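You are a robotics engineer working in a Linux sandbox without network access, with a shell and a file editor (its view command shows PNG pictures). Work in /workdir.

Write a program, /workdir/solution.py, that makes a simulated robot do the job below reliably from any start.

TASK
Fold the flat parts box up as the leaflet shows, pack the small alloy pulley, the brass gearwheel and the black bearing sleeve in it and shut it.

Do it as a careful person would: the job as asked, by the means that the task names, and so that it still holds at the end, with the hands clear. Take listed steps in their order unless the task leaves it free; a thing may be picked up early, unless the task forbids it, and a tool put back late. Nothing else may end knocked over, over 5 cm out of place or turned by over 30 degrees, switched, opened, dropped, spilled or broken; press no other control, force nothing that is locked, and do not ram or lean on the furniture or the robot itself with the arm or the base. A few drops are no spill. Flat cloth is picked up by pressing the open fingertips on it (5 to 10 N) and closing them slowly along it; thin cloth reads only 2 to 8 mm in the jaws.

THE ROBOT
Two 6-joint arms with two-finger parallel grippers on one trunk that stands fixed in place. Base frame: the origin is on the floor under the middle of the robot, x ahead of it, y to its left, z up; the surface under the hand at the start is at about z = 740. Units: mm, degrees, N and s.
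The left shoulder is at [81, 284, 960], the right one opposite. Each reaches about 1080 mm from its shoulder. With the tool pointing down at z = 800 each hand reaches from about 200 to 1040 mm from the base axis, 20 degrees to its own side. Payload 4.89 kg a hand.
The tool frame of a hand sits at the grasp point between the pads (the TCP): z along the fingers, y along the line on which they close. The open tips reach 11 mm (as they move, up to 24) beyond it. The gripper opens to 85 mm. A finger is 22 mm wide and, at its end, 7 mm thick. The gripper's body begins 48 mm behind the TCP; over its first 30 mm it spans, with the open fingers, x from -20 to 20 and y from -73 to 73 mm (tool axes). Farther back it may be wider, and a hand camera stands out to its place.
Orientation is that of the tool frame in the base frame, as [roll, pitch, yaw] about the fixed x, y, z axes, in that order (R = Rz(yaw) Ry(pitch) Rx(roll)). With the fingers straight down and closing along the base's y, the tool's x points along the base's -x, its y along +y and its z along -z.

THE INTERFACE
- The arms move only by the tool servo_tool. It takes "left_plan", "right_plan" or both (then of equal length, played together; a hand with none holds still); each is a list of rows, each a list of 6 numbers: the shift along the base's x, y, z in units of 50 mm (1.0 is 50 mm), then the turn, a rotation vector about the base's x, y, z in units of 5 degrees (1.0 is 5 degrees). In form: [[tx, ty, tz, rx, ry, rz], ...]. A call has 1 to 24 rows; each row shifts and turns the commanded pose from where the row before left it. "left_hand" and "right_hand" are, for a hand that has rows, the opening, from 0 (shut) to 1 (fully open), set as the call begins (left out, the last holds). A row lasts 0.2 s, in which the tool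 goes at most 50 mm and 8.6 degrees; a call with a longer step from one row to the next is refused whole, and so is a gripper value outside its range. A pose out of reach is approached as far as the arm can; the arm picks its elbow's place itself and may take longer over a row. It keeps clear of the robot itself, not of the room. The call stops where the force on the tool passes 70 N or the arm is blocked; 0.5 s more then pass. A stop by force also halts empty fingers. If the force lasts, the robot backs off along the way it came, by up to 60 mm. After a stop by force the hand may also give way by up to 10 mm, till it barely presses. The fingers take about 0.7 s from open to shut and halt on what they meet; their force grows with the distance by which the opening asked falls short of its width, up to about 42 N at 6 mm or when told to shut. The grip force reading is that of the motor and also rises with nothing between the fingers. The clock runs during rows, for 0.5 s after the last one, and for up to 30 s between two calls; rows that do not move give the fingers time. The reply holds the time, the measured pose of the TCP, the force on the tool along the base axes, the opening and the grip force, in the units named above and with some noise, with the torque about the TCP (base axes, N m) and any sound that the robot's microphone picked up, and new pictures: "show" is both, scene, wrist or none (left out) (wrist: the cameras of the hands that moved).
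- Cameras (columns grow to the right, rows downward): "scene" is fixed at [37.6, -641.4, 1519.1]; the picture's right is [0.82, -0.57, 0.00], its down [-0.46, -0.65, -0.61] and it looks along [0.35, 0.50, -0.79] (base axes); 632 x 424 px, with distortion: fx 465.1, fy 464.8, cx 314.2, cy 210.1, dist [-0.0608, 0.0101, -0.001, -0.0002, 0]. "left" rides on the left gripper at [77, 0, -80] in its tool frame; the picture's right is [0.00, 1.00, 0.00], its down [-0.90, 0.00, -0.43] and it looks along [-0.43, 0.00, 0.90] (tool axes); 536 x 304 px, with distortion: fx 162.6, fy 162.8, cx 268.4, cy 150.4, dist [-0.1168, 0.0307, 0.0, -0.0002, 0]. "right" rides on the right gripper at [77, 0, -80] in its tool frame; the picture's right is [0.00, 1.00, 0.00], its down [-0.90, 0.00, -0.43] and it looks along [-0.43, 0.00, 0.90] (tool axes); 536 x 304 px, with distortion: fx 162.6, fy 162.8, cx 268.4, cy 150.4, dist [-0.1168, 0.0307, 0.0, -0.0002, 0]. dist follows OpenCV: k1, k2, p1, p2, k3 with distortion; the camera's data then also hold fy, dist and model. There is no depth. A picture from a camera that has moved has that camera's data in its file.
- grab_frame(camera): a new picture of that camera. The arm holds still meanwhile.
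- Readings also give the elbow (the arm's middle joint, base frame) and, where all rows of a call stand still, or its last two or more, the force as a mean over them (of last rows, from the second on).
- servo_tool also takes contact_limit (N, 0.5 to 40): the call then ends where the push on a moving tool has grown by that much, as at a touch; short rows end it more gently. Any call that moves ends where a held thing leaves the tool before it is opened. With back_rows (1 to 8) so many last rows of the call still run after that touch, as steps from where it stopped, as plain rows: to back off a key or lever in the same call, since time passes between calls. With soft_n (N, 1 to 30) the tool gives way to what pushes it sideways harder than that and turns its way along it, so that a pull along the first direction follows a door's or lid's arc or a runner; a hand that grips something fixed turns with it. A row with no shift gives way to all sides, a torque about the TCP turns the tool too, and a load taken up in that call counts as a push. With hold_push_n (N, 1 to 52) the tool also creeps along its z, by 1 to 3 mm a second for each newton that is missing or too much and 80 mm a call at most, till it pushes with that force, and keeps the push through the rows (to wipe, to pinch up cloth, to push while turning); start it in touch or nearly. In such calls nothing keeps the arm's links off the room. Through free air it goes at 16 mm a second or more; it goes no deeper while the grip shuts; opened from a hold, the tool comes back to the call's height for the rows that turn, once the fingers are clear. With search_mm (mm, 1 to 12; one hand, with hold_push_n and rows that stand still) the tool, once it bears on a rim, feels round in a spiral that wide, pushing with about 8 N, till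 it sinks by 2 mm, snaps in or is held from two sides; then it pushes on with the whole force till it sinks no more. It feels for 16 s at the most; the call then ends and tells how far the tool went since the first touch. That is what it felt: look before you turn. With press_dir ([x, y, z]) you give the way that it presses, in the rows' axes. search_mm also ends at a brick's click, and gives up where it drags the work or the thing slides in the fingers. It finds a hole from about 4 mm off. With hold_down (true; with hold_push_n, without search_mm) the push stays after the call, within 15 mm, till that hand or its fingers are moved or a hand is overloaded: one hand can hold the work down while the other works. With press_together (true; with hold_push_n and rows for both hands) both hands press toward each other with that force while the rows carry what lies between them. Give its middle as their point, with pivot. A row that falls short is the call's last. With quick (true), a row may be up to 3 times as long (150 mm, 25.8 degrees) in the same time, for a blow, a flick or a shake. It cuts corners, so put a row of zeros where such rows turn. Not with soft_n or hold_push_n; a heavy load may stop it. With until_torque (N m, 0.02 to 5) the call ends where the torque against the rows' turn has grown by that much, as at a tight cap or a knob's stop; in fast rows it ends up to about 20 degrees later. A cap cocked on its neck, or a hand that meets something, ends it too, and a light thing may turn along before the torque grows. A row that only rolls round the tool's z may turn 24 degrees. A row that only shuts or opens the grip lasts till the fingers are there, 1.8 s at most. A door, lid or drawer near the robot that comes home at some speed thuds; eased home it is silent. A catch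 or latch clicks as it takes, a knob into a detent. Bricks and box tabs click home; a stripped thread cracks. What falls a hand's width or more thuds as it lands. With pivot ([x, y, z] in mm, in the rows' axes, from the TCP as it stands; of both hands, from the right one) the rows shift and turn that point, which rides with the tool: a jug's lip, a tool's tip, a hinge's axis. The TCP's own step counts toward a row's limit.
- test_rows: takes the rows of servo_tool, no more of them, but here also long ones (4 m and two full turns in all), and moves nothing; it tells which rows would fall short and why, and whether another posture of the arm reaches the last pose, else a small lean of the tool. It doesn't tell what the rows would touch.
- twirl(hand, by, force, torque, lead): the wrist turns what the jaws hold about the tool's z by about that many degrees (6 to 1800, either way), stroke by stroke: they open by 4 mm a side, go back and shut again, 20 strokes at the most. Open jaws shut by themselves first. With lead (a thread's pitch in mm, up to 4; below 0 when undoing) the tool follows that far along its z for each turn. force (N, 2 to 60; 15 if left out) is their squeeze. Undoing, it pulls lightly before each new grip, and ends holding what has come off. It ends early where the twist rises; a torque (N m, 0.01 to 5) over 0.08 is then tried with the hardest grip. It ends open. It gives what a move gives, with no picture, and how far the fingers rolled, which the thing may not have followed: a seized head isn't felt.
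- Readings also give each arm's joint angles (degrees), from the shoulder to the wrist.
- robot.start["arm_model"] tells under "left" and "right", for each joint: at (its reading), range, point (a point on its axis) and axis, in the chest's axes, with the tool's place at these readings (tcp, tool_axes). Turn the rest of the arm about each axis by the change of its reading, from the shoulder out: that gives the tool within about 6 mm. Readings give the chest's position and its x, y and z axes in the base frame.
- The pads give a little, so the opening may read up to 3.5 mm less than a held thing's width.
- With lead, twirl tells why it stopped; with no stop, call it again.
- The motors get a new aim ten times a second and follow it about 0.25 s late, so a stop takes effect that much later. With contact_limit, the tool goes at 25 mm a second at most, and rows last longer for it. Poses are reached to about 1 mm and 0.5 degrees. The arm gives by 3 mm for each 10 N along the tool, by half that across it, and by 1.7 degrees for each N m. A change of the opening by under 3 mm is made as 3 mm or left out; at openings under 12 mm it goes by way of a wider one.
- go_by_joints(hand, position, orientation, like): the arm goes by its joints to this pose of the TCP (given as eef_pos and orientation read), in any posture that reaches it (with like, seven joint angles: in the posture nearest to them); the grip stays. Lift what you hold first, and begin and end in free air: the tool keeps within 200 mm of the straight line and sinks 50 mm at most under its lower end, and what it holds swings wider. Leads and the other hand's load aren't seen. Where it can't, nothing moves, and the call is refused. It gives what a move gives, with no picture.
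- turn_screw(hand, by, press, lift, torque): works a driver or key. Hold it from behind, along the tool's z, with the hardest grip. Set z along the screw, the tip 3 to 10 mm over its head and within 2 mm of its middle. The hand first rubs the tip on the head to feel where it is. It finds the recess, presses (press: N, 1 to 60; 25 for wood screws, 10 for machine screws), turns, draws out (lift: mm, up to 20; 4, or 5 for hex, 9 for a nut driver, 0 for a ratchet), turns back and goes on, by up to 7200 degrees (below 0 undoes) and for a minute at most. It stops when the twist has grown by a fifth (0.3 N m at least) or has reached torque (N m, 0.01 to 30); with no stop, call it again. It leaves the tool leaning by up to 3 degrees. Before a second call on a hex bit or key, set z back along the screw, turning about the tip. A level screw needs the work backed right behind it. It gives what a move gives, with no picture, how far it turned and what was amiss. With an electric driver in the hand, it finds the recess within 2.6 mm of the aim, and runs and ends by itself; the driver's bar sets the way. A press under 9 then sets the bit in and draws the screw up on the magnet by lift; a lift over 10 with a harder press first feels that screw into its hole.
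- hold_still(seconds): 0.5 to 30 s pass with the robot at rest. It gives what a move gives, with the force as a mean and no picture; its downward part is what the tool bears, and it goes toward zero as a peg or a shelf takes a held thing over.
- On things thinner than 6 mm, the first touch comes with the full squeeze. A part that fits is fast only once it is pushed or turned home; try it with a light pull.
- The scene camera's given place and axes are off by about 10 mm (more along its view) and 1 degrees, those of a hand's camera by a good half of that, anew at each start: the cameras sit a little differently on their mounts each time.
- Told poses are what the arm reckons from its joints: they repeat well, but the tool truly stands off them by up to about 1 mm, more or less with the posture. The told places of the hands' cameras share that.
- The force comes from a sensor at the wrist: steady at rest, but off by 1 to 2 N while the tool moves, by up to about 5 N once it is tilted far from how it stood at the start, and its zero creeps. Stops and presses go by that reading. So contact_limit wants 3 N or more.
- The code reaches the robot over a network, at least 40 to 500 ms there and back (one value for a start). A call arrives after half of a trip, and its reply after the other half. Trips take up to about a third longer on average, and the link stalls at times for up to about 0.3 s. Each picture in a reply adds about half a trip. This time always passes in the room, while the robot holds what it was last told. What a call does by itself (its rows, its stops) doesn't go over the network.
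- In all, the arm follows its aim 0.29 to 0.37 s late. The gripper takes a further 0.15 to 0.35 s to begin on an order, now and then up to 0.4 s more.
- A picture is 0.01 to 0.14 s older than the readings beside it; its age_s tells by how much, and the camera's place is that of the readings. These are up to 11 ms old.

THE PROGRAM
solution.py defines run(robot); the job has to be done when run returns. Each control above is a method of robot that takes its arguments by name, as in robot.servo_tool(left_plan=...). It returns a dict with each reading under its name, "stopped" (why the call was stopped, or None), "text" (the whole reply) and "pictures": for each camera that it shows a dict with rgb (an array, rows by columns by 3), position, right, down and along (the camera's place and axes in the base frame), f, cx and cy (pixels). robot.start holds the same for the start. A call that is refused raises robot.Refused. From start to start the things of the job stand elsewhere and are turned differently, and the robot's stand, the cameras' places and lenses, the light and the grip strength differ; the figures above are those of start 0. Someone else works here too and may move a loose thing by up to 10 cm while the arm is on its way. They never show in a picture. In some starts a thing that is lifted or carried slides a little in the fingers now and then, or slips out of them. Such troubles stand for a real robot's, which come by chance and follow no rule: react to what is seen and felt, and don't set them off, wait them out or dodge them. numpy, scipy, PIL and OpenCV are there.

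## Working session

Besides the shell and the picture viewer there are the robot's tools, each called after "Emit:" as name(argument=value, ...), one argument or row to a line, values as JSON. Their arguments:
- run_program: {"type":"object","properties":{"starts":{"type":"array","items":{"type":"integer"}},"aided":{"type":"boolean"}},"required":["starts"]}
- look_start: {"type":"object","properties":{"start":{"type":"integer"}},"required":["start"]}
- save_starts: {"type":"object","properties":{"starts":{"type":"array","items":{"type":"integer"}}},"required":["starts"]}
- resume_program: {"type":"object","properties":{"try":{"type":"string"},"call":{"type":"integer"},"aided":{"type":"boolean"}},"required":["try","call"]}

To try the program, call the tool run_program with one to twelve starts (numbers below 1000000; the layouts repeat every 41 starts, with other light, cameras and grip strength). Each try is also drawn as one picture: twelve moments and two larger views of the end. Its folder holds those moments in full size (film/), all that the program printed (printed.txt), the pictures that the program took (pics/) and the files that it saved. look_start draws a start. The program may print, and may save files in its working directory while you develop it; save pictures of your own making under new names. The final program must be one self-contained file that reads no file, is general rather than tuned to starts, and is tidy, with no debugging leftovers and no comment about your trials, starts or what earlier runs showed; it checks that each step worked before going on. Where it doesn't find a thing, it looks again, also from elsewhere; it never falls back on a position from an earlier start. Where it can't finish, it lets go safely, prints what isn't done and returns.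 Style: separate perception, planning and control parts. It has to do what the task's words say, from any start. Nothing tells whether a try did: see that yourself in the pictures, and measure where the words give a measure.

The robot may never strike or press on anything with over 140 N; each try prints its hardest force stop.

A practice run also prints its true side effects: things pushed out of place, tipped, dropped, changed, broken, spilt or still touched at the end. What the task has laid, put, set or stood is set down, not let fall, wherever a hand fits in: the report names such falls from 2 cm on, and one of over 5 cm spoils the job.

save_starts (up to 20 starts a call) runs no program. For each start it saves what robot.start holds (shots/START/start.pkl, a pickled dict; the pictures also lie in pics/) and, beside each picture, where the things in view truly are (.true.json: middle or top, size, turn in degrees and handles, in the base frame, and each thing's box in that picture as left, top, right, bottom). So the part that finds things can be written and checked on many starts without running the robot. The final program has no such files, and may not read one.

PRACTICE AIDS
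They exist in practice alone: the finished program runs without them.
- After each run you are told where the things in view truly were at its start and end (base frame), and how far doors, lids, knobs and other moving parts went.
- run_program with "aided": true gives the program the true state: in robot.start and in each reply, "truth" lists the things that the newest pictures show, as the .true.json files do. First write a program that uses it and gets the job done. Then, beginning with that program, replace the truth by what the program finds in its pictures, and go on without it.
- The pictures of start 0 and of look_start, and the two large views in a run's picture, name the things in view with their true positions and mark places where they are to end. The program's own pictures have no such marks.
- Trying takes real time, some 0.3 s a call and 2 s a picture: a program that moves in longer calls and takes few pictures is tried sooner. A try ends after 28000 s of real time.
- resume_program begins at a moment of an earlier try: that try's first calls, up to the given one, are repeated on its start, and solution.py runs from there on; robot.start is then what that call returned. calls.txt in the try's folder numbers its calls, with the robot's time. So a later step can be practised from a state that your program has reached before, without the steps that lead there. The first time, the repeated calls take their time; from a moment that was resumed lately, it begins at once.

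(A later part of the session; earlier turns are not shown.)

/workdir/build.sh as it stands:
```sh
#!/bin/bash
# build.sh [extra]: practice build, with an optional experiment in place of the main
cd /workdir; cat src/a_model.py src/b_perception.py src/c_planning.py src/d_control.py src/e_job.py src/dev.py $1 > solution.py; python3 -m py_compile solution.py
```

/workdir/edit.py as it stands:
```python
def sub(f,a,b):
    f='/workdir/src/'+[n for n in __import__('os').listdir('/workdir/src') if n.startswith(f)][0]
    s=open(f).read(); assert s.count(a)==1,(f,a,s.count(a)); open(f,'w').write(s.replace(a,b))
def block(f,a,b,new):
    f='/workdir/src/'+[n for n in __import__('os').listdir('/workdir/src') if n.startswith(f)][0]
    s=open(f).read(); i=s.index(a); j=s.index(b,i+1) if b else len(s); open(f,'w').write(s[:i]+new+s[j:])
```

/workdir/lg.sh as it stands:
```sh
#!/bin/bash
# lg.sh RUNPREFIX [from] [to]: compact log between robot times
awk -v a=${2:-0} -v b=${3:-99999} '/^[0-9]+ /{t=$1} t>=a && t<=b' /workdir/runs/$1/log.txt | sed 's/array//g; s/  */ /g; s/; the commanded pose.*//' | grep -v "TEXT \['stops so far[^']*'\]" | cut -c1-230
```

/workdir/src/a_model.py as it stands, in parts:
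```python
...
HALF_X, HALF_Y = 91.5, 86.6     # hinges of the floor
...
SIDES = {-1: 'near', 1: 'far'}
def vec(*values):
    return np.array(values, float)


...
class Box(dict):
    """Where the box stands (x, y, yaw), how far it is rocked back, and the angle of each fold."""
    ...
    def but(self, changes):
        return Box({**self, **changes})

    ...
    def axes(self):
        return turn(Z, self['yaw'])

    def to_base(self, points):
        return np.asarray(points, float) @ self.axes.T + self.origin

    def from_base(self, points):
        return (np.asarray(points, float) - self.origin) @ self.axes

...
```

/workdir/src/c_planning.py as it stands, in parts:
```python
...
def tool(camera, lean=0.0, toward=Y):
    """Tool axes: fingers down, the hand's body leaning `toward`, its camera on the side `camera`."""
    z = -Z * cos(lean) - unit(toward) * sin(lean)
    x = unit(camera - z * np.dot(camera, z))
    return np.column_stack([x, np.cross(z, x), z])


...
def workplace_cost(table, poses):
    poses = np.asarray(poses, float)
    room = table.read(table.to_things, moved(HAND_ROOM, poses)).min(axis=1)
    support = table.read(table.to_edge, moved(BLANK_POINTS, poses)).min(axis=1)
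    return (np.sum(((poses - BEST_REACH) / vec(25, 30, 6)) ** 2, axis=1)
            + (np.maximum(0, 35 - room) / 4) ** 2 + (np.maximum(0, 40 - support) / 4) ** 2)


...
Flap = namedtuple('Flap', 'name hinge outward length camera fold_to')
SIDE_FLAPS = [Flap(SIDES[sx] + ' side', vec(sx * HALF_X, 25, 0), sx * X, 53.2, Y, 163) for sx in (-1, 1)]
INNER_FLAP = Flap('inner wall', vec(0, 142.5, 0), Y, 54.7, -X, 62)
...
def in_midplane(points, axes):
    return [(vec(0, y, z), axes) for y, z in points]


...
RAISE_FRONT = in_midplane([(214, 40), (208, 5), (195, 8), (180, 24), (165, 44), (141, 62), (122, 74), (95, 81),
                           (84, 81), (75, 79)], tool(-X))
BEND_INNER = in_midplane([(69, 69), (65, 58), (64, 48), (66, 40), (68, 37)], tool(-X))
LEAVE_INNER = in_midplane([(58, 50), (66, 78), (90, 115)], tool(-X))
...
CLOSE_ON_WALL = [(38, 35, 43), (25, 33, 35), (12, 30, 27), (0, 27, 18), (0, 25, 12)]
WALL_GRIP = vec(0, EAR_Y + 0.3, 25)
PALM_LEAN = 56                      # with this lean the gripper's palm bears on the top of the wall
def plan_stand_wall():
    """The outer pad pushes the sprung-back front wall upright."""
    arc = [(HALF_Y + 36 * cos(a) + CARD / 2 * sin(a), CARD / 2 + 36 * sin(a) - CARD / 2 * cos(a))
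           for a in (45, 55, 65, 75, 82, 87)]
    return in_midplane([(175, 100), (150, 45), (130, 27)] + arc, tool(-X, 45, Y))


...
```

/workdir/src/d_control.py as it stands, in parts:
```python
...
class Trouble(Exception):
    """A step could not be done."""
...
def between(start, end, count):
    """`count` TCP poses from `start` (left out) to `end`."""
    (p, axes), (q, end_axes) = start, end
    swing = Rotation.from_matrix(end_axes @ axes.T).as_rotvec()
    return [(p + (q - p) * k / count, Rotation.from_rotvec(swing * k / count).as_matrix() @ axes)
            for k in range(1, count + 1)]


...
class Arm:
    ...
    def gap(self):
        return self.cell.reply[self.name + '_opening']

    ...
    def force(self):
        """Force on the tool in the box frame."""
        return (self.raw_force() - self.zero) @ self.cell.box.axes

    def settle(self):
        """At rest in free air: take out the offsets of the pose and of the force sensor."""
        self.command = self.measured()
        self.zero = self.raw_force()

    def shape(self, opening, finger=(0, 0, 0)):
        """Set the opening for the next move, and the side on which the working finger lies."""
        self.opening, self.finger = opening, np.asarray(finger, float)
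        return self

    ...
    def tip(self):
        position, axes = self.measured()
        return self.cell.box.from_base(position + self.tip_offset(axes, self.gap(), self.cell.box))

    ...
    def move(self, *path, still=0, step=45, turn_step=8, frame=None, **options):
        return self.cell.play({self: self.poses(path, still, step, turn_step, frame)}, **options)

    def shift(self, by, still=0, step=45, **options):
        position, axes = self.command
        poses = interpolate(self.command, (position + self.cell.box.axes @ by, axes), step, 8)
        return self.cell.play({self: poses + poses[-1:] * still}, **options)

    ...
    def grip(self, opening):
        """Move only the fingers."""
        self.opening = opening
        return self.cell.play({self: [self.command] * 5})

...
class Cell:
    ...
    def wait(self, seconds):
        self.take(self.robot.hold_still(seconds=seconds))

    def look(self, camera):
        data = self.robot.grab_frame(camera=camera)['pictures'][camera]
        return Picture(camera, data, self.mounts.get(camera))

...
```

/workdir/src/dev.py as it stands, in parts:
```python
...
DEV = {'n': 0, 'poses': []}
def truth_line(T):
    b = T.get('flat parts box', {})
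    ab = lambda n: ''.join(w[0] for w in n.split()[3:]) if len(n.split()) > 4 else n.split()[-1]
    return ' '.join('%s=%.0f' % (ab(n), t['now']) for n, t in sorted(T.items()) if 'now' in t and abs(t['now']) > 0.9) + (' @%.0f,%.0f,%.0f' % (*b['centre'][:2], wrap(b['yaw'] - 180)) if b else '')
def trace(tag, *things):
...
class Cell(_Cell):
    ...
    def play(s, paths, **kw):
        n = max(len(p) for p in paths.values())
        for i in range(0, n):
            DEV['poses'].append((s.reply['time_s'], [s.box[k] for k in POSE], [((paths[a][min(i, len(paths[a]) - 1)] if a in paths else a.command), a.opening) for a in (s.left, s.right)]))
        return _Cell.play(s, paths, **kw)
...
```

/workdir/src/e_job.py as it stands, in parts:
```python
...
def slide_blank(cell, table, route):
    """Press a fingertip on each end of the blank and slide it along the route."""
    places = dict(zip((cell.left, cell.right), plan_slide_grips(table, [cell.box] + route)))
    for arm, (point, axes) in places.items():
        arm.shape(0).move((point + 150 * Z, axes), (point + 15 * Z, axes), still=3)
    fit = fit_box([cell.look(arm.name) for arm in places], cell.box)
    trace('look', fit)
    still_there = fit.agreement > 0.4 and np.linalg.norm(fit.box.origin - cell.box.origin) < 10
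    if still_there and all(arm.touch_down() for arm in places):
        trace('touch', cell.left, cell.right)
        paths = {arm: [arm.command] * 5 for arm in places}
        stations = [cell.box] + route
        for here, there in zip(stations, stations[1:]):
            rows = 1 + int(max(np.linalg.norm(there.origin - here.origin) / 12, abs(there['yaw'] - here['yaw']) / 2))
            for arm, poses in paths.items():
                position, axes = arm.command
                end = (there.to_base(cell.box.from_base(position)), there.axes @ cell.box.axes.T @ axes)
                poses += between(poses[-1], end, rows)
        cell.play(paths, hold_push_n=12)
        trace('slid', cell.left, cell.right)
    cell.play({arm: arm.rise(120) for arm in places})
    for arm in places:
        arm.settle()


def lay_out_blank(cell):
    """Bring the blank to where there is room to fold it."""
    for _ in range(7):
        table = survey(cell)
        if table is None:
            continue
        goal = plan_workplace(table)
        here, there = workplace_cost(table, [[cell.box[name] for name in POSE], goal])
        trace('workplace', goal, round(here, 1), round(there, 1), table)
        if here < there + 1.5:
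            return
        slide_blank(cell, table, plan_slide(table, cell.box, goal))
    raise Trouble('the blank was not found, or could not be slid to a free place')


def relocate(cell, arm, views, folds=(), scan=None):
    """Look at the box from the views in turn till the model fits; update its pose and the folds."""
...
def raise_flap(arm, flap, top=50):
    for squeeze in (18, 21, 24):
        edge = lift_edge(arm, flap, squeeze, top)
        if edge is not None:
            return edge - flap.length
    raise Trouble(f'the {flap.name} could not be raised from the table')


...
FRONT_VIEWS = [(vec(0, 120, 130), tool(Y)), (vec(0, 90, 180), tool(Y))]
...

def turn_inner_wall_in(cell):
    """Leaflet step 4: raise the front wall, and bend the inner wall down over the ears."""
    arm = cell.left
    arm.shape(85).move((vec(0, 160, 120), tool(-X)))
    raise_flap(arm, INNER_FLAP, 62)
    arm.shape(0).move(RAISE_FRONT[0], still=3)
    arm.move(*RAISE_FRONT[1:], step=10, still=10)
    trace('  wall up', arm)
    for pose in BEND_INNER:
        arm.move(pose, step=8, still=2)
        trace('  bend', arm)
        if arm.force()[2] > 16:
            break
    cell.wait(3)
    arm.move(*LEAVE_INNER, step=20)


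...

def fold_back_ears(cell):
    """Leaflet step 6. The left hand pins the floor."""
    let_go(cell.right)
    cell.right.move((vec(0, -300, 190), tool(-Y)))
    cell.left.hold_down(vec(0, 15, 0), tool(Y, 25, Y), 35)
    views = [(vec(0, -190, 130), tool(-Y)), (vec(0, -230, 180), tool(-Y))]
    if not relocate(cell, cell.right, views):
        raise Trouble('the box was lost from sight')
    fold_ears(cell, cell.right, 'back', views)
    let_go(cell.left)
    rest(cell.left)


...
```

```bash
cd /workdir && ./lg.sh 053_start6 0 400 | grep -v TRUE | cut -c1-200 | head -120
```

```text
32 survey x=569.2 y=-244.1 yaw=-31.5 agree 0.81 n 1576 [ 1.1 -6.1 5.7 -0.1 0.2 0.3] [ 5.6 -1.2 7. -0.1 0. -0.2]
32 workplace [ 495. -260. 2.] 304.9 4.3
43 look x=569.7 y=-243.8 yaw=-31.6 agree 0.74 n 121 
48 touch l tip [ 0.9 171.9 2.7] F [ 0.4 -0.3 0.7] op 0.0 r tip [ -0. -325.9 3.7] F [0.6 0.3 0.8] op 0.0
56 slid l tip [-146.7 92.4 2.5] F [ 4.7 1.5 11.9] op 0.0 r tip [ 124.1 -324.3 3.4] F [-4.2 -1.1 12.3] op 0.0
93 survey x=520.4 y=-255.8 yaw=-6.0 agree 0.90 n 1650 [ 1.6 -5.6 5.3 -0. 0.2 0.2] [ 5.6 -1.7 7.2 -0.2 0. -0.1]
93 workplace [ 495. -260. 2.] 12.5 4.3
103 look x=520.7 y=-255.3 yaw=-6.0 agree 0.79 n 131 
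108 touch l tip [ 0.9 171.7 2.9] F [0.2 0.3 0.3] op 0.0 r tip [ -0.7 -325.1 2.8] F [ 0.2 -0.6 0.4] op 0.0
115 slid l tip [-44.5 163.1 2.4] F [ 5.3 2.5 12.8] op 0.0 r tip [ 18.8 -329.1 2.4] F [-5.4 0.3 11.9] op 0.0
151 survey x=508.3 y=-259.7 yaw=-0.7 agree 0.95 n 1645 [ 1.5 -5.3 5.3 0. 0.2 0.2] [ 5.7 -1.2 7.1 -0.1 -0. -0.1]
151 workplace [ 495. -260. 2.] 7.3 4.3
162 look x=509.0 y=-259.4 yaw=-0.6 agree 0.95 n 144 
167 touch l tip [ 0. 171. 2.9] F [ 0.1 -0.1 0.4] op 0.0 r tip [ -1.2 -324.8 2.8] F [0.4 0. 0.5] op 0.0
174 slid l tip [-17.6 170. 2.5] F [ 6.9 0.9 13. ] op 0.0 r tip [ 0.5 -325.4 2.4] F [-3. -0.4 12.9] op 0.0
210 survey x=502.2 y=-259.9 yaw=0.6 agree 0.84 n 1644 [ 1.7 -4.9 5.5 0.1 0.2 0.2] [ 5.2 -1.4 7. -0.2 0. -0.1]
210 workplace [ 495. -260. 2.] 5.8 4.3
231 held r tip [ 0. -16.6 8.5] F [ 0.4 1.5 45.4] op 0.0
236 look x=502.7 y=-259.7 yaw=0.5 agree 0.88 n 159 
242 table l tip [-152.5 24.4 -0.4] F [0.1 0.6 4.8] op 85.6
246 edge l tip [-144.4 24.9 -0.2] F [-8.6 2.3 3.9] op 85.6
252 top l tip [-125.8 24.8 39.4] F [-12.9 2.7 6.8] op 85.6
260 over l tip [-59.2 39.2 24. ] F [-15.3 4.8 19. ] op 0.0
270 look x=502.8 y=-260.2 yaw=0.5 near side=92.6 agree 0.83 n 143 
276 table l tip [153.8 24.8 -0.4] F [-0.7 1.2 3.1] op 85.6
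280 edge l tip [144.3 24.9 -0.2] F [ 7.1 -1.2 1.2] op 85.6
287 top l tip [126. 25.2 38.8] F [ 9.5 -0.2 4.5] op 85.6
294 over l tip [60.5 39.8 25.9] F [ 9. 3.8 15.4] op 0.0
304 look x=502.3 y=-260.0 yaw=0.8 far side=95.7 agree 0.68 n 104 
318 look x=502.5 y=-260.0 yaw=0.8 far front ear=65.0 far side=85.4 agree 0.80 n 131 
331 look x=501.9 y=-259.8 yaw=0.6 near side=88.8 agree 0.83 n 135 
341 table l tip [ 0.3 204.8 0. ] F [0.6 1. 3.8] op 85.3
345 edge l tip [ -0.7 196.4 0. ] F [-0.8 11.1 3.6] op 85.6
351 top l tip [ -0.6 167. 46.9] F [-0.4 8.8 9.6] op 85.6
363 wall up l tip [-0.4 75. 79.3] F [-1. 1.6 2.1] op 0.0
365 bend l tip [ 0.2 68.4 71.6] F [-1. 1.9 5.8] op 0.0
366 bend l tip [ 0.1 65. 61.6] F [-1.3 1.8 7.7] op 0.0
368 bend l tip [ 1.1 63.1 52.7] F [-0.7 0.3 8.5] op 0.0
370 bend l tip [ 1.2 63.5 49.3] F [-1.8 -1.7 18.6] op 0.0
383 close l tip [ 0.6 89.9 35.7] F [-0.2 0.3 1.3] op 43.2
385 close l tip [ 0.5 89.4 33.4] F [ 0.5 -0.8 2.6] op 35.6
387 close l tip [ 0.9 89.2 32.6] F [-1. -2.2 7.8] op 28.1
389 close l tip [ 0.9 87.1 33.1] F [-2. -9.7 10.9] op 20.5
391 close l tip [ 0.9 87.3 29.7] F [ -0.5 -11.6 8.3] op 15.7
 TEXT ['stopped in row 8 (left hand): the held thing left the tool
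396 leaned l tip [ 0.5 82.1 32.1] F [ 0.7 -6. 0.2] op 11.9
398 press l tip [-0. 82.5 29.6] F [-0.7 -5.7 0.9] op 11.9
400 press l tip [ 1.4 81.6 27.4] F [-7.3 1.3 5.3] op 11.9
```

```bash
cd /workdir && ./lg.sh 053_start1 250 420 | cut -c1-200 | head -70; echo ------; ./lg.sh 053_start20 270 420 | cut -c1-200 | head -60; cat exp/s2.py; cat kin.py
```

```text
250 bend l tip [-0.2 62.7 46.3] F [-0.9 -8.1 19.3] op 0.0
264 close l tip [ 0.1 90. 35.7] F [-0.4 0.5 0.9] op 42.9
266 close l tip [ 0.2 90.3 33.9] F [ 0.4 -0.8 2.3] op 35.6
 TEXT ['stopped in row 5 (left hand): the held thing left the tool
269 close l tip [ 0. 89.6 30.5] F [ 2.1 -3.1 3.1] op 26.4
 TEXT ['stopped in row 6 (left hand): the held thing left the tool
274 close l tip [ 0.4 88.5 27.8] F [ 1.3 -4.3 3.7] op 18.8
277 close l tip [ 0.3 88.8 25.2] F [ 2.4 -8.1 2.6] op 13.2
 TEXT ['stopped in row 4 (left hand): the held thing left the tool
283 leaned l tip [ 0.6 82.9 32.2] F [ 1. -5.4 2.8] op 12.5
285 press l tip [ 0.4 82.9 29.7] F [-0.1 -2.7 4.7] op 12.9
286 press l tip [ 0.7 83. 27.8] F [-1.6 -3.1 8.2] op 12.5
288 press l tip [ 0.9 82.9 27. ] F [-1.9 -0.3 14.1] op 12.5
290 press l tip [ 1.1 83.1 25.7] F [-1.7 -0.2 20.8] op 12.5
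294 press l tip [ 1.3 84.6 25.5] F [-2.6 2.1 19.3] op 9.2
296 press l tip [ 1.3 84.5 25.5] F [-4. 3. 28.] op 9.2
298 press l tip [ 1.3 84.4 25.4] F [-5.5 4.6 36.8] op 9.2
300 press l tip [ 1.4 84.4 25.2] F [-7.2 6.1 45.4] op 9.2
301 press l tip [ 1.3 84.5 24.1] F [-8.4 6.4 51.6] op 9.6
 TEXT ['heard: click, click']
303 press l tip [ 1.5 84.3 22.9] F [-7. 6. 53.9] op 9.6
319 look x=443.8 y=-250.9 yaw=3.9 front wall=90.3 agree 0.96 n 117 
 TRUE fw=90 iw=95 lbe=-26 lfe=90 ls=89 rbe=-35 rfe=90 rs=89 wt=84 @445,-251,4
343 look x=441.3 y=-250.2 yaw=4.2 agree 0.61 n 132 
 TRUE fw=90 iw=95 lbe=-26 lfe=90 ls=89 rbe=-35 rfe=90 rs=89 wt=84 @443,-251,4
357 look x=442.7 y=-250.1 yaw=3.9 agree 0.70 n 149 
 TRUE fw=90 iw=95 lbe=86 lfe=90 ls=89 rbe=-35 rfe=90 rs=89 wt=84 @443,-251,4
370 look x=443.1 y=-250.2 yaw=3.9 agree 0.67 n 130 
 TRUE fw=90 iw=95 lbe=86 lfe=90 ls=89 rbe=84 rfe=90 rs=89 wt=84 @443,-251,4
386 pinch r tip [ 0.9 82.3 23. ] F [-0.7 0.1 0.4] op 9.6
391 tipped r tip [ 0.7 -111. 171.5] F [-0.4 -3.7 7.6] op 9.6
408 look x=439.1 y=-249.5 yaw=3.3 back wall=32.1 agree 0.85 n 223 
 TRUE bw=33 iw=98 lbe=85 ls=89 lid=-1 rbe=84 rs=89 wt=81 @439,-250,3
------
272 press l tip [-2.3 76.9 40.4] F [-19.6 -10.2 19.6] op 49.2
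274 press l tip [-2. 76.9 40.4] F [-20.1 -7.2 27.1] op 49.2
275 press l tip [-1.8 76.9 40.2] F [-21.7 -6.2 35.5] op 49.2
277 press l tip [-1.6 76.7 40.2] F [-20.9 -7.4 43.6] op 49.2
279 press l tip [-1.4 76.5 39.8] F [-22.5 -6.7 51.9] op 49.2
280 press l tip [-1.2 76.5 38.9] F [-24. -5.8 57.5] op 49.7
282 press l tip [-0.9 76.3 38.4] F [-25.4 -8. 58.1] op 49.2
284 press l tip [-0.8 76.6 37.5] F [-24.6 -8.8 60.6] op 49.2
 TEXT ['stops so far: 1, the hardest at 86 N', 'stopped in row 3 (right hand): the force on the tool passed its limit at 86 N (the readings are from after the stop)
Stopped: stopped in row 3 (right hand): the force on the tool passed its limit at 86 N (the readings are from after the stop)
 TEXT ['stops so far: 2, the hardest at 86 N', 'stopped in row 3 (right hand): the force on the tool passed its limit at 78 N (the readings are from after the stop)
The left hand could not be taken clear: stopped in row 3 (right hand): the force on the tool passed its limit at 78 N (the readings are from after the stop)
def st(cell,tag):
    cell.look('left'); cell.look('right'); trace(tag,cell.left,truth_line(DEV.pop('truth')))
def run(robot):
    cell=Cell(robot); cell.box=Box(x=443.1,y=-252.5,yaw=4.0); L,R=cell.left,cell.right
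    L.opening=R.opening=0; st(cell,'up')
    for y,z in [(72,74),(69,69),(67,63),(65,58),(64,53),(64,48),(66,43),(67,38)]:
        L.move((vec(0,y,z),tool(-X)),step=8,still=2); st(cell,(y,z))
import numpy as np, lib
from scipy.spatial.transform import Rotation as Rot
M=lib.start(1)['arm_model']; CH=np.array([0,0,960.])
J=[0,1,3,4,5,6]
def frames(h,q):
    m=M[h]; R=np.eye(3); t=np.zeros(3); out=[]
    for j,a in zip(J,q):
        ax=np.array(m['axis'][j]); p=np.array(m['point'][j])+CH
        Q=Rot.from_rotvec(ax/np.linalg.norm(ax)*np.radians(a-m['at'][j])).as_matrix()
        out.append((R@p+t,R@ax))
        t=R@(p-Q@p)+t; R=R@Q
    return out,R@(np.array(m['tcp'])+CH)+t,R@np.array(m['tool_axes']).T
def home(h): return np.array([M[h]['at'][j] for j in J])
def ik(h,p,R,q=None):
    q=home(h) if q is None else np.array(q,float)
    for i in range(200):
        f,a,Q=frames(h,q); e=np.r_[(p-a)/300,Rot.from_matrix(R@Q.T).as_rotvec()]
        if np.linalg.norm(e)<1e-4: return q,True
        Jm=np.array([np.r_[np.cross(ax,a-o)/300,ax] for o,ax in f]).T
        d=np.linalg.solve(Jm.T@Jm+1e-4*np.eye(6),Jm.T@e); d*=min(1,0.2/np.abs(d).max()); q=q+np.degrees(d)
    return q,False
def inrange(h,q): return min(min(a-M[h]['range'][j][0],M[h]['range'][j][1]-a) for j,a in zip(J,q))
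def caps(h,q,op=0):
    f,p,R=frames(h,q); P=[o for o,a in f]; x,y,z=R.T
    side=(P[1]-P[0]); side/=np.linalg.norm(side)
    up_end=P[2]+side*((P[1]-P[2])@side)
    wc=p-z*242; u=(wc-P[4])/np.linalg.norm(wc-P[4])
    w=45+op*0.2
    return {'base':(P[0]-[0,0,160],P[0],65),'shoulder':(P[0],P[1]+side*10,62),'upper':(P[1],up_end,52),'elbow':(up_end+side*10,P[2],62),'fore':(P[2],P[3],43),
      'w1':(P[3],P[4]+side*12,43),'w2':(P[4],wc+u*12,43),'w3':(wc-z*12,p-z*142,42),'palm':(p-z*142,p-z*85,42),
      'link':(p-z*60-y*(w-15),p-z*60+y*(w-15),22),'f1':(p-z*45+y*(op/2+8),p+y*(op/2+3)+z*10,11),'f2':(p-z*45-y*(op/2+8),p-y*(op/2+3)+z*10,11),'cam':(p-z*90+x*77-y*8,p-z*90+x*77+y*8,26)}
def seg(a,b,c,d):
    t=np.linspace(0,1,25)[:,None]; P=a+(b-a)*t; v=d-c; s=np.clip((P-c)@v/(v@v+1e-9),0,1)[:,None]
    return np.linalg.norm(P-c-s*v,axis=1).min()
def gap(A,B):
    return min((seg(np.array(a[0]),a[1],np.array(b[0]),b[1])-a[2]-b[2],m,n) for m,a in A.items() for n,b in B.items())
def selfgap(A):
    return gap({k:A[k] for k in('palm','link','cam','w3','f1','f2')},{k:A[k] for k in('base','shoulder','upper','elbow','fore')})
```

```bash
cd /workdir && ./lg.sh 053_start6 400 600 | cut -c1-250 | head -30; echo; ./lg.sh '055*' | cut -c1-220; ./lg.sh '056*' | cut -c1-220; ./lg.sh 053_start20 0 272 | cut -c1-200 | tail -42; python3 chk.py 053_start6
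```

```text
400 press l tip [ 1.4 81.6 27.4] F [-7.3 1.3 5.3] op 11.9
401 press l tip [ 1.5 81.3 26.5] F [-7.6 2.9 11.5] op 12.4
403 press l tip [ 2. 80.9 25.7] F [-13.9 9.2 17.2] op 12.7
408 press l tip [ 1.7 82.8 25.2] F [-5.4 2.7 16.2] op 9.2
409 press l tip [ 1.7 82.8 25.1] F [-7.9 5.4 21.9] op 9.2
411 press l tip [ 1.8 82.8 25.1] F [-8.3 5.4 29. ] op 9.2
412 press l tip [ 1.9 82.7 24.9] F [-8.1 4.6 36.2] op 9.2
414 press l tip [ 2.1 82.7 24.8] F [-7.5 3.6 44. ] op 9.2
416 press l tip [ 2.2 82.8 24.4] F [-8. 3. 52.] op 9.2
417 press l tip [ 2.3 82.8 23.9] F [-8.7 3.4 57.3] op 9.7
 TEXT ['heard: click, click']
419 press l tip [ 2.2 82.9 23.3] F [-7.4 1.7 59.3] op 9.7
 TEXT ['left hand out of reach, approached as far as the arm can: row 1 (row 1: the arm is stretched; short by 30.0 mm and 2.0 degrees)']
Stopped: the left arm cannot reach that far. Not done: folding and locking the front wall; folding the back ears in; folding the back wall up; folding the lid's wings and tuck; packing the pulley, the gearwheel and the sleeve; shu
 TEXT ['left hand out of reach, approached as far as the arm can: row 2 (row 2: joint 3 at its end (1 is at the shoulder); short by 19.0 mm and 0.0 degrees)']
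The left hand could not be taken clear: the left arm cannot reach that far.

 TRUE @419,-178,10
30 workplace [ 445. -260. 5.] 80.8 0.0
41 look x=419.6 y=-177.6 yaw=9.5 agree 0.97 n 142 
 TRUE @419,-178,10
46 touch l tip [ 0.4 171.2 3.1] F [0.1 0.1 0.6] op 0.0 r tip [ 0.5 -324.5 2.3] F [ 0.6 -0.3 0.2] op 0.0
52 slid l tip [27.2 85.8 2.8] F [-1.6 3.8 12.4] op 0.0 r tip [ -12.1 -407.7 1.8] F [ 1.4 4.9 11. ] op 0.0
89 survey x=443.9 y=-247.4 yaw=5.9 agree 0.72 n 1424 [-1.1 3.8 -0.5 -0.9 0.3 -0.6] [ 3.4 6.6 2.9 0.1 -0.4 0. ]
 TRUE @444,-247,6
89 workplace [ 445. -260. 5.] 0.2 0.0
106 held r tip [ 1.3 -15.8 8.1] F [-0.6 1.1 46.3] op 0.0
111 look x=444.3 y=-247.5 yaw=5.8 agree 0.96 n 147 
 TRUE @444,-247,6
117 table l tip [-152.8 24.6 -0.1] F [-0.4 2.5 5.1] op 85.6
121 edge l tip [-144.3 23.6 0.2] F [-8.9 -2.8 2. ] op 85.6
127 top l tip [-126.3 24. 38.9] F [-12.8 -0.1 7. ] op 85.6
135 over l tip [-60.3 39.4 23.5] F [-16.7 2.6 18.8] op 0.0
145 look x=444.7 y=-247.4 yaw=5.6 near side=92.3 agree 0.82 n 129 
 TRUE rbe=-36 rfe=-36 rs=92 @445,-247,6
151 table l tip [153.6 24.7 -0.3] F [-0.6 1.3 3.9] op 85.6
155 edge l tip [144.3 24.9 0.2] F [ 7.6 -1.6 2.2] op 85.6
162 top l tip [125.8 25. 39.2] F [9.5 0.4 4.4] op 85.6
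169 over l tip [61. 39.8 25.2] F [ 9.3 2.5 15.9] op 0.0
179 look x=444.2 y=-247.8 yaw=5.9 far side=88.8 agree 0.70 n 112 
 TRUE lbe=-24 lfe=-24 ls=88 rbe=-36 rfe=-36 rs=92 @444,-248,6
193 look x=444.6 y=-247.5 yaw=6.0 far side=85.6 agree 0.86 n 126 
 TRUE lbe=-24 lfe=82 ls=85 rbe=-36 rfe=-36 rs=92 @444,-248,6
205 look x=444.0 y=-247.5 yaw=5.9 near side=87.5 agree 0.95 n 137 
 TRUE lbe=-24 lfe=82 ls=85 rbe=-36 rfe=81 rs=87 @444,-248,6
215 table l tip [ -0.3 205.6 -0.4] F [-0.2 1.3 5.2] op 85.6
219 edge l tip [ -0.4 196.6 -0.2] F [-0.5 12.5 6.2] op 85.6
226 top l tip [ -0.4 167.6 46.9] F [ 0. 9.8 10.2] op 85.6
238 wall up l tip [-0.2 74. 78.4] F [0.5 2. 1.8] op 0.0
240 bend l tip [-0.1 67.6 71.1] F [0.2 1.8 5.9] op 0.0
241 bend l tip [-0.2 64.3 61. ] F [-0.1 4.3 8.2] op 0.0
243 bend l tip [ 0. 62.6 55.3] F [-0.3 3.8 16.1] op 0.0
256 close l tip [ 0.2 100.8 34.2] F [-0.5 17.6 2. ] op 53.1
258 close l tip [ 0.2 100.3 34.5] F [-0.7 12.1 5.4] op 49.7
260 close l tip [ 0.2 99.7 34.9] F [-2.3 1.7 9.3] op 48.8
262 close l tip [ 0.3 97.7 36.1] F [-0.8 -9.8 8.8] op 48.8
264 close l tip [ 0.3 98.2 36.2] F [ 0.4 -20.4 11.3] op 48.8
268 leaned l tip [-3.2 76.6 40.2] F [-22.1 -11.2 18.6] op 49.2
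272 press l tip [-2.3 76.9 40.4] F [-19.6 -10.2 19.6] op 49.2
t390 lrng 1 ; t396 lrng 2 ; t398 lrng 2 ; t399 lrng 3 ; t401 lrng 3 ; t403 lrng 3 ; t405 lrng 3 ; t407 lrng 3 ; t409 lrng 3 ; t410 lrng 4 ; t412 lrng 4 ; t414 lrng 4 ; t415 lrng 4 ; t417 lrng 4 ; t422 lrng 3 ; t425 lrng 3 ; t427 lrng -99 ; t428 lrng -99 ; t430 lrng 3 ; t431 lrng 3 awk: fatal: cannot open file `/workdir/runs/055*/log.txt' for reading: No such file or directory
awk: fatal: cannot open file `/workdir/runs/056*/log.txt' for reading: No such file or directory
```

```bash
cd /workdir && ./lg.sh 053_start32 | cut -c1-250; ./lg.sh '054*' | cut -c1-200; cat exp/s1.py; ls runs | tail -12
```

```text
29 survey x=358.9 y=-180.1 yaw=-2.9 agree 0.57 n 912 [ -2.4 9.5 -13.1 0.6 0.7 1.1] [-7.2 -1.2 -7. -0.1 0.3 -0.1]
 TRUE @358,-180,-3
29 workplace [ 425. -260. 8.] 66.3 0.9
40 look x=359.0 y=-180.1 yaw=-3.0 agree 0.73 n 122 
 TRUE @358,-180,-3
44 touch l tip [ 1. 172.6 2.8] F [ 0.1 -0.3 0.1] op 0.0 r tip [ 0.8 -325.2 6.1] F [0.5 0.2 1. ] op 0.0
 TEXT ['stops so far: 1, the hardest at 70 N', 'stopped in row 10 (right hand): the force on the tool passed its limit at 70 N (the readings are from after the stop)
Stopped: stopped in row 10 (right hand): the force on the tool passed its limit at 70 N (the readings are from after the stop)
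def run(robot):
    cell=Cell(robot); cell.box=Box(x=358.9,y=-180.1,yaw=-2.9); L,R=cell.left,cell.right
    L.opening=R.opening=0
    for k in range(8):
        if k==0: P={a:[a.command]*5 for a in (L,R)}
        else: P={L:[(L.command[0]+vec(5.3,-7.9,0)*j/2,L.command[1]) for j in (1,2)],R:[(R.command[0]+vec(14.8,-8,0)*j/2,R.command[1]) for j in (1,2)]}
        try: cell.play(P,hold_push_n=12)
        except Trouble as e: print(e); break
        print(k,L.measured()[0],L.raw_force(),R.measured()[0],R.command[0],R.raw_force(),cell.reply['right_moment'],cell.reply['right_orientation'])
        if k==0: print(cell.reply['text'][-600:])
        for a in (L,R): a.command=(np.r_[a.command[0][:2],a.measured()[0][2]],a.command[1])
    cell.look('right'); print(truth_line(DEV['truth']))
048_start0
049_start0
050_start0
051_start0
052_start0
053_start1
053_start20
053_start32
053_start6
054_start32
055_start20
056_start1awk: fatal: cannot open file `/workdir/runs/054*/log.txt' for reading: No such file or directory
```

```bash
cd /workdir && cat runs/054_start32/printed.txt | cut -c1-230 | head -30; cat runs/055_start20/printed.txt | cut -c1-200;  cat runs/056_start1/printed.txt | cut -c1-200
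```

```text
0 [368.7  -8.2 766.7] [-2.4  1.6 11.1] [ 349.1 -505.3  768.8] [ 349.3 -505.3  769.3] [ 0.9  0.1 10.2] [-0.03, -0.05, 0.03] [-180.0, -15.0, 177.3]
ow: [207.0, 289.1, 1337.0]
right_eef_pos: [349.1, -505.3, 768.8]
right_orientation: [-180.0, -15.0, 177.3]
right_ft_force: [1.3, 0.0, 12.0]
right_mean force: [0.89, 0.07, 10.19]
right_moment: [-0.03, -0.05, 0.03]
right_opening: 0.0
right_finger_force: 28.0
right_joint angles: [-35.8, 9.9, 0.0, 144.9, 142.1, 98.1, -32.2]
right_elbow: [123.1, -456.9, 1379.0]
left joints allow a turn about the tool's z of: [210.0, -130.0]
right joints allow a turn about the tool's z of: [200.0, -140.0]
chest position: [-0.2, 0.1, 960.0]
chest axes: [[1.0, 0.0, 0.0003], [0.0, 1.0, -0.0002], [-0.0003, 0.0002, 1.0]]
1 [373.8 -15.3 766.7] [-2.4  4.2 13.7] [ 361.  -511.9  768.5] [ 364.1 -513.3  768.8] [-7.8  4.1 19.7] [0.03, 0.15, 0.02] [179.7, -15.6, 177.4]
2 [378.4 -22.7 766.7] [-4.   3.8 13.7] [ 375.7 -519.7  768.4] [ 378.9 -521.3  768.5] [-7.5  4.2 19.9] [0.17, 0.11, 0.03] [179.7, -15.5, 177.5]
3 [383.6 -31.  766.6] [-3.1  4.7 13. ] [ 390.6 -527.9  768.4] [ 393.7 -529.3  768.4] [-7.2  5.4 20.1] [0.07, 0.12, 0.05] [179.7, -15.5, 177.5]
4 [389.3 -38.5 766.6] [-4.   3.  13.2] [ 405.  -536.   768.6] [ 408.5 -537.3  768.4] [-7.5  5.4 19.9] [0.09, 0.22, 0.06] [179.7, -15.6, 177.5]
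5 [394.8 -46.9 766.8] [-3.1  2.5 13.4] [ 420.2 -543.9  768.4] [ 423.3 -545.3  768.6] [-7.8  5.4 18.8] [0.12, 0.08, 0.04] [179.6, -15.6, 177.5]
6 [399.9 -54.7 766.6] [-2.3  4.1 13.7] [ 434.8 -551.9  768.5] [ 438.1 -553.3  768.4] [-7.8  5.  19.3] [0.08, 0.14, 0.07] [179.7, -15.6, 177.5]
7 [405.2 -62.5 766.5] [-3.8  3.6 12.4] [ 449.6 -559.8  768.5] [ 452.9 -561.3  768.5] [-7.7  3.7 19.1] [0.09, 0.1, 0.04] [179.8, -15.5, 177.4]
 @411,-231,3
238 up l tip [-0.2 74.1 78.3] F [0.4 1.3 1.9] op 0.0 fw=90 iw=38 lbe=-24 lfe=90 ls=83 rbe=-36 rfe=90 rs=85 wt=7 @444,-248,6
240 (72, 74) l tip [ 0.2 71.4 75.5] F [-0.5  1.4  4.5] op 0.0 fw=90 iw=44 lbe=-24 lfe=91 ls=83 rbe=-36 rfe=90 rs=85 wt=8 @444,-248,6
242 (69, 69) l tip [ 0.1 68.7 71.5] F [-0.7  1.3  6. ] op 0.0 fw=90 iw=52 lbe=-24 lfe=91 ls=83 rbe=-36 rfe=91 rs=85 wt=12 @444,-248,6
244 (67, 63) l tip [ 0.2 66.3 66.1] F [1.2 0.3 7.1] op 0.0 fw=90 iw=65 lbe=-24 lfe=91 ls=83 rbe=-36 rfe=91 rs=85 wt=14 @444,-248,6
246 (65, 58) l tip [ 0.  65.4 61.4] F [0.1 3.1 8.8] op 0.0 fw=91 iw=79 lbe=-24 lfe=92 ls=83 rbe=-36 rfe=92 rs=85 wt=14 @444,-248,6
248 (64, 53) l tip [ 0.2 63.4 57. ] F [-0.1  2.5  9.1] op 0.0 fw=91 iw=93 lbe=-24 lfe=96 ls=83 rbe=-36 rfe=98 rs=84 wt=14 @444,-248,6
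250 (64, 48) l tip [ 0.2 63.3 51.8] F [-0.3  1.4 11.4] op 0.0 fw=90 iw=110 lbe=-24 lfe=91 ls=84 rbe=-36 rfe=91 rs=84 wt=13 @444,-248,6
242 up l tip [-0.9 74.3 78.8] F [0.9 1.9 2.1] op 0.0 fw=89 iw=40 lbe=-26 lfe=89 ls=83 rbe=-35 rfe=89 rs=85 wt=7 @444,-254,4
244 (72, 74) l tip [-0.2 71.4 75.5] F [-1.1  1.4  4. ] op 0.0 fw=90 iw=44 lbe=-26 lfe=91 ls=83 rbe=-35 rfe=90 rs=85 wt=8 @444,-254,4
247 (69, 69) l tip [ 0.1 68.8 71.5] F [-1.3  0.8  5.2] op 0.0 fw=90 iw=52 lbe=-26 lfe=91 ls=83 rbe=-35 rfe=90 rs=85 wt=11 @444,-254,4
249 (67, 63) l tip [ 0.  66.  65.5] F [-0.8  0.3  7.1] op 0.0 fw=90 iw=66 lbe=-26 lfe=91 ls=83 rbe=-35 rfe=90 rs=85 wt=13 @444,-254,4
251 (65, 58) l tip [-0.2 65.  61.5] F [-0.6  3.6  7.6] op 0.0 fw=91 iw=77 lbe=-26 lfe=91 ls=83 rbe=-35 rfe=91 rs=85 wt=15 @444,-254,4
253 (64, 53) l tip [ 0.3 63.7 56.6] F [0.3 2.5 8.3] op 0.0 fw=91 iw=92 lbe=-26 lfe=92 ls=83 rbe=-35 rfe=92 rs=85 wt=15 @444,-254,4
255 (64, 48) l tip [ 0.6 63.3 51.6] F [1.1 0.1 7. ] op 0.0 fw=90 iw=110 lbe=-26 lfe=91 ls=83 rbe=-35 rfe=90 rs=85 wt=13 @444,-254,4
257 (66, 43) l tip [ 0.6 64.  49.1] F [ 0.8 -1.6 11.9] op 0.0 fw=90 iw=117 lbe=-26 lfe=90 ls=84 rbe=-35 rfe=90 rs=85 wt=13 @444,-254,4
260 (67, 38) l tip [ 0.5 63.4 47.5] F [-0.4 -3.4 17.5] op 0.0 fw=90 iw=120 lbe=-26 lfe=90 ls=84 rbe=-35 rfe=90 rs=85 wt=14 @444,-254,4
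```

```bash
cd /workdir && cat > exp/s3.py <<'EOF'
def st(cell,tag):
    cell.look('left'); cell.look('right'); trace(tag,cell.left,truth_line(DEV.pop('truth')))
def run(robot):
    cell=Cell(robot); cell.box=Box(x=444.0,y=-247.5,yaw=5.9); L,R=cell.left,cell.right
    L.opening=R.opening=0; st(cell,'up')
    for y,z in [(71,69),(68,58),(67,53),(67,48),(68,43),(69,38)]:
        L.move((vec(0,y,z),tool(-X)),step=8,still=2); st(cell,(y,z))
    cell.wait(3); L.move(*LEAVE_INNER,step=20,still=5); st(cell,'left')
EOF
./build.sh exp/s3.py; sed -n 104,107p runs/053_start20/calls.txt
```

```text
104 235.0 s servo_tool
105 237.9 s servo_tool
106 239.6 s servo_tool
107 241.3 s servo_tool
```

Emit:
resume_program(
  try="053_start20",
  call=105,
  aided=true,
)

```text
start 20: the program ran to its end; ended at 259 s after 24 calls; force stops 0; side effects: parts box is still touched; picture: runs/057_start20/film.png
truly, at the start (base frame, mm): flat parts box middle [419.0, -178.0, 741.0], turned -170.0 degrees; small alloy pulley middle [357.0, 42.0, 748.0], turned -171.0 degrees; flat parts box inside top [419.0, -180.0, 743.0], turned -170.0 degrees; brass gearwheel middle [447.0, 124.0, 748.0], turned -168.0 degrees; black bearing sleeve middle [565.0, 145.0, 748.0], turned 105.0 degrees; leaflet middle [745.0, -273.0, 873.0], turned -88.0 degrees; flat parts box left back ear middle [554.0, -270.0, 741.0], turned to 0.0 degrees (shut 90.0, open 0.0); flat parts box left lid wing middle [562.0, -382.0, 741.0], turned to 0.0 degrees (shut 90.0, open 0.0); flat parts box left side middle [535.0, -159.0, 741.0], turned to 0.0 degrees (shut 90.0, open 0.0); flat parts box back wall middle [438.0, -290.0, 741.0], turned to -0.0 degrees (shut 90.0, open 0.0);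 flat parts box lid middle [456.0, -396.0, 741.0], turned to 0.0 degrees (shut 90.0, open 0.0); flat parts box left front ear middle [517.0, -48.0, 741.0], turned to -0.0 degrees (shut 90.0, open 0.0); flat parts box inner wall middle [390.0, -8.0, 741.0], turned to -0.0 degrees (shut 90.0, open 0.0); flat parts box lid flap middle [473.0, -498.0, 741.0], turned to 0.0 degrees (shut 90.0, open 0.0); flat parts box wall top middle [395.0, -37.0, 741.0], turned to -0.0 degrees (shut 90.0, open 0.0); flat parts box right lid wing middle [350.0, -418.0, 741.0], turned to 0.0 degrees (shut 90.0, open 0.0)
truly, at the end (base frame, mm): flat parts box middle [444.0, -248.0, 741.0], turned -174.0 degrees; small alloy pulley middle [357.0, 42.0, 748.0], turned -171.0 degrees; flat parts box inside top [444.0, -250.0, 743.0], turned -174.0 degrees; brass gearwheel middle [447.0, 124.0, 748.0], turned -168.0 degrees; black bearing sleeve middle [565.0, 145.0, 748.0], turned 105.0 degrees; flat parts box inner wall middle [433.0, -140.0, 810.0], turned to 71.1 degrees (shut 90.0, open 0.0); flat parts box back wall middle [456.0, -361.0, 742.0], turned to 0.3 degrees (shut 90.0, open 0.0); flat parts box wall top middle [432.0, -127.0, 786.0], turned to 1.5 degrees (shut 90.0, open 0.0); flat parts box left side middle [537.0, -239.0, 768.0], turned to 85.1 degrees (shut 90.0, open 0.0); flat parts box right side middle [351.0, -258.0, 768.0], turned to 85.1 degrees (shut 90.0, open 0.0); flat parts box front wall middle [434.0, -146.0, 762.0], turned to 51.6 degrees (shut 90.0, open 0.0); flat parts box right front ear middle [371.0, -169.0, 770.0], turned to 83.5 degrees (shut 90.0, open 0.0); flat parts box left front ear middle [500.0, -155.0, 770.0], turned to 83.4 degrees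 (shut 90.0, open 0.0); flat parts box left back ear middle [560.0, -347.0, 767.0], turned to -23.5 degrees (shut 90.0, open 0.0); flat parts box right back ear middle [345.0, -366.0, 766.0], turned to -35.9 degrees (shut 90.0, open 0.0); flat parts box lid middle [467.0, -468.0, 742.0], turned to -0.3 degrees (shut 90.0, open 0.0)
truly, parts that move: flat parts box left back ear turns from 90 (shut) to 0 (open) degrees: 0 at the start, -23.5 to 0 on the way, -23.5 at the end; flat parts box left lid wing turns from 90 (shut) to 0 (open) degrees: 0 at the start, 0 to 0.1 on the way, 0.1 at the end; flat parts box left side turns from 90 (shut) to 0 (open) degrees: 0 at the start, 0 to 85.1 on the way, 85.1 at the end; flat parts box back wall turns from 90 (shut) to 0 (open) degrees: -0 at the start, -0 to 0.3 on the way, 0.3 at the end; flat parts box lid turns from 90 (shut) to 0 (open) degrees: 0 at the start, -0.3 to 0 on the way, -0.3 at the end; flat parts box left front ear turns from 90 (shut) to 0 (open) degrees: -0 at the start, -0 to 91.2 on the way, 83.4 at the end; flat parts box inner wall turns from 90 (shut) to 0 (open) degrees: -0 at the start, -0 to 121.8 on the way, 71.1 at the end; flat parts box lid flap turns from 90 (shut) to 0 (open) degrees: 0 at the start, 0 to 0 on the way, 0 at the end
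238 up l tip [-0.2 74.1 78.3] F [0.4 1.3 1.9] op 0.0 fw=90 iw=38 lbe=-24 lfe=90 ls=83 rbe=-36 rfe=90 rs=85 wt=7 @444,-248,6
240 (71, 69) l tip [ 0.3 70.4 72.5] F [-0.7  0.7  6.1] op 0.0 fw=90 iw=50 lbe=-24 lfe=91 ls=83 rbe=-36 rfe=90 rs=85 wt=10 @444,-248,6
242 (68, 58) l tip [ 0.2 67.3 61.9] F [-0.1 -0.2  9. ] op 0.0 fw=90 iw=79 lbe=-24 lfe=91 ls=83 rbe=-36 rfe=90 rs=85 wt=14 @444,-248,6
244 (67, 53) l tip [ 0.3 67.  57.4] F [-1.3  2.3 10.6] op 0.0 fw=91 iw=95 lbe=-24 lfe=91 ls=83 rbe=-36 rfe=91 rs=85 wt=14 @444,-248,6
246 (67, 48) l tip [ 0.3 65.5 52.6] F [ 0.4 -0.4  9.5] op 0.0 fw=90 iw=110 lbe=-24 lfe=91 ls=83 rbe=-36 rfe=91 rs=85 wt=13 @444,-248,6
249 (68, 43) l tip [ 0.5 65.6 50.9] F [-0.5 -1.8 16. ] op 0.0 fw=90 iw=116 lbe=-24 lfe=90 ls=84 rbe=-36 rfe=90 rs=85 wt=13 @444,-248,6
251 (69, 38) l tip [ 0.5 65.4 49.6] F [-2.3 -4.8 22.7] op 0.0 fw=90 iw=119 lbe=-24 lfe=90 ls=84 rbe=-36 rfe=90 rs=85 wt=15 @444,-248,6
258 left l tip [  0.1  90.4 114.5] F [-0.4  0.4 -0.1] op 0.0 fw=52 iw=71 lbe=-24 lfe=83 ls=85 rbe=-36 rfe=84 rs=85 @444,-248,6
```

```bash
cd /workdir && cat > /tmp/e1.py <<'EOF'
from edit import *
sub('c_',"BEND_INNER = in_midplane([(69, 69), (65, 58), (64, 48), (66, 40), (68, 37)], tool(-X))",
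 "BEND_INNER = in_midplane([(71, 69), (68, 58), (67, 53), (67, 48), (68, 43), (68, 40), (69, 37)], tool(-X))")
sub('c_',"(np.maximum(0, 40 - support) / 4) ** 2)","(np.maximum(0, 20 - support) / 4) ** 2)")
sub('c_',"SIDE_FLAPS = [Flap(SIDES[sx] + ' side', vec(sx * HALF_X, 25, 0), sx * X, 53.2, Y, 163) for sx in (-1, 1)]",
 "SIDE_FLAPS = [Flap(SIDES[sx] + ' side', vec(sx * HALF_X, 25, 0), sx * X, 53.2, Y, 165 + 2 * sx) for sx in (-1, 1)]")
sub('e_',"if here < there + 1.5:","if here < there + 2.5:")
block('e_',"        paths = {arm: [arm.command] * 5 for arm in places}","        trace('slid'",'''        stations = [cell.box] + route
        paths = {arm: [arm.command] * 5 for arm in places}
        for station in stations[1:]:
            ends = {arm: (station.to_base(cell.box.from_base(arm.command[0])),
                          station.axes @ cell.box.axes.T @ arm.command[1]) for arm in places}
            rows = 1 + int(max(np.linalg.norm(ends[arm][0] - paths[arm][-1][0]) for arm in places) / 5)
            for arm, poses in paths.items():
                poses += between(poses[-1], ends[arm], rows)
        cell.play(paths, hold_push_n=12, contact_limit=35)
''')
sub('e_',"""        stations = [cell.box] + route
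        paths = {arm: [arm.command] * 5 for arm in places}
        for station in stations[1:]:""","""        paths = {arm: [arm.command] * 5 for arm in places}
        for station in route:""")
block('e_',"def turn_inner_wall_in","def fold_back_ears",'''def bend_inner_wall(cell):
    """Leaflet step 4: raise the front wall by the inner wall, and bend that down over the ears."""
    arm = cell.left
    arm.shape(0).move(RAISE_FRONT[0], still=3)
    arm.move(*RAISE_FRONT[1:], step=10, still=10)
    trace('  wall up', arm)
    for pose in BEND_INNER:
        arm.move(pose, step=8, still=2)
        trace('  bend', arm)
        if arm.force()[2] > (17 if arm.tip()[2] < 52 else 28):
            break
    cell.wait(3)
    arm.move(*LEAVE_INNER, step=20)


def pinch_front_wall(cell):
    """Stand the sprung-back wall up and close the jaws on it; tells whether it doubled between them."""
    arm, path = cell.left, plan_stand_wall()
    arm.shape(85, Y).move(*path[:3], still=2)
    arm.settle()
    arm.move(*path[3:], still=2)
    for lean, height, opening in CLOSE_ON_WALL:
        arm.shape(opening, Y).move((vec(0, 89.3, height), tool(-X, lean, Y)), step=6, turn_step=4, still=2)
        trace('  close', arm)
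        if arm.gap() > opening + 8:
            arm.shape(85, Y).move((vec(0, 115, 45), tool(-X, lean, Y)), step=6, still=3)
            arm.move(path[0])
            return False
    return True


def click_front_wall(cell):
    """Leaflet step 5: press the top of the pinched wall with the palm till its tabs click into the floor."""
    arm, leaning = cell.left, tool(-X, PALM_LEAN, X)
    arm.shape(12).move((WALL_GRIP + 4 * Z, tool(-X)), (WALL_GRIP + 6 * Z, leaning), turn_step=4, still=3)
    trace('  leaned', arm)
    heard = len(cell.sounds)
    for _ in range(22):
        push = arm.force()[2]
        if push > 16 and arm.opening:
            arm.grip(8)
            arm.grip(0)
        elif push > (50 if ' '.join(cell.sounds[heard:]).count('click') > 1 else 60):
            break
        else:
            arm.shift(-np.clip((62 - push) / 4, 1, 3) * Z, still=3)
        trace('  press', arm)
    cell.wait(3)
    arm.shift(arm.force()[2] / 2.7 * Z, step=5, still=2)
    arm.grip(40)
    arm.move((WALL_GRIP + 12 * Z, leaning), (WALL_GRIP + 50 * Z, tool(-X, 30, X)), (WALL_GRIP + 95 * Z, tool(-X)),
             still=2)
    arm.settle()


LOCKED_FRONT = {'front wall': 89.5, 'wall top': 84, 'inner wall': 96, 'near side': 89.4, 'far side': 89.4,
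                'near front ear': 89.5, 'far front ear': 89.5}


def fold_front(cell):
    """Leaflet steps 4 and 5."""
    cell.left.shape(85).move((vec(0, 160, 120), tool(-X)))
    raise_flap(cell.left, INNER_FLAP, 62)
    bend_inner_wall(cell)
    for _ in range(4):
        if not pinch_front_wall(cell):
            bend_inner_wall(cell)
            continue
        click_front_wall(cell)
        cell.box = cell.box.but(LOCKED_FRONT)
        cell.left.shape(0).move((vec(0, 120, 140), tool(-X)))
        seen = relocate(cell, cell.left, FRONT_VIEWS, ['front wall'], {'front wall': np.arange(30, 95, 4)})
        if seen and cell.box['front wall'] > 82:
            cell.box = cell.box.but(LOCKED_FRONT)
            return
    raise Trouble('the inner wall did not click into the floor')


''')
EOF
python3 /tmp/e1.py && cat > exp/s4.py <<'EOF'
def st(cell,tag):
    cell.look('left'); cell.look('right'); trace(tag,cell.left,truth_line(DEV.pop('truth')))
def run(robot):
    cell=Cell(robot); cell.box=Box(x=444.0,y=-247.5,yaw=5.9); L,R=cell.left,cell.right
    L.opening=R.opening=0
    for y,z in [(71,69),(68,58),(67,53)]:
        L.move((vec(0,y,z),tool(-X)),step=8,still=2)
    cell.wait(3); L.move(*LEAVE_INNER,step=20,still=5); st(cell,'left')
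    ok=pinch_front_wall(cell); st(cell,ok)
    if not ok:
        bend_inner_wall(cell); st(cell,'again')
        ok=pinch_front_wall(cell); st(cell,ok)
    if ok: click_front_wall(cell); st(cell,'end')
EOF
./build.sh exp/s4.py
```

```text
(no output)
```

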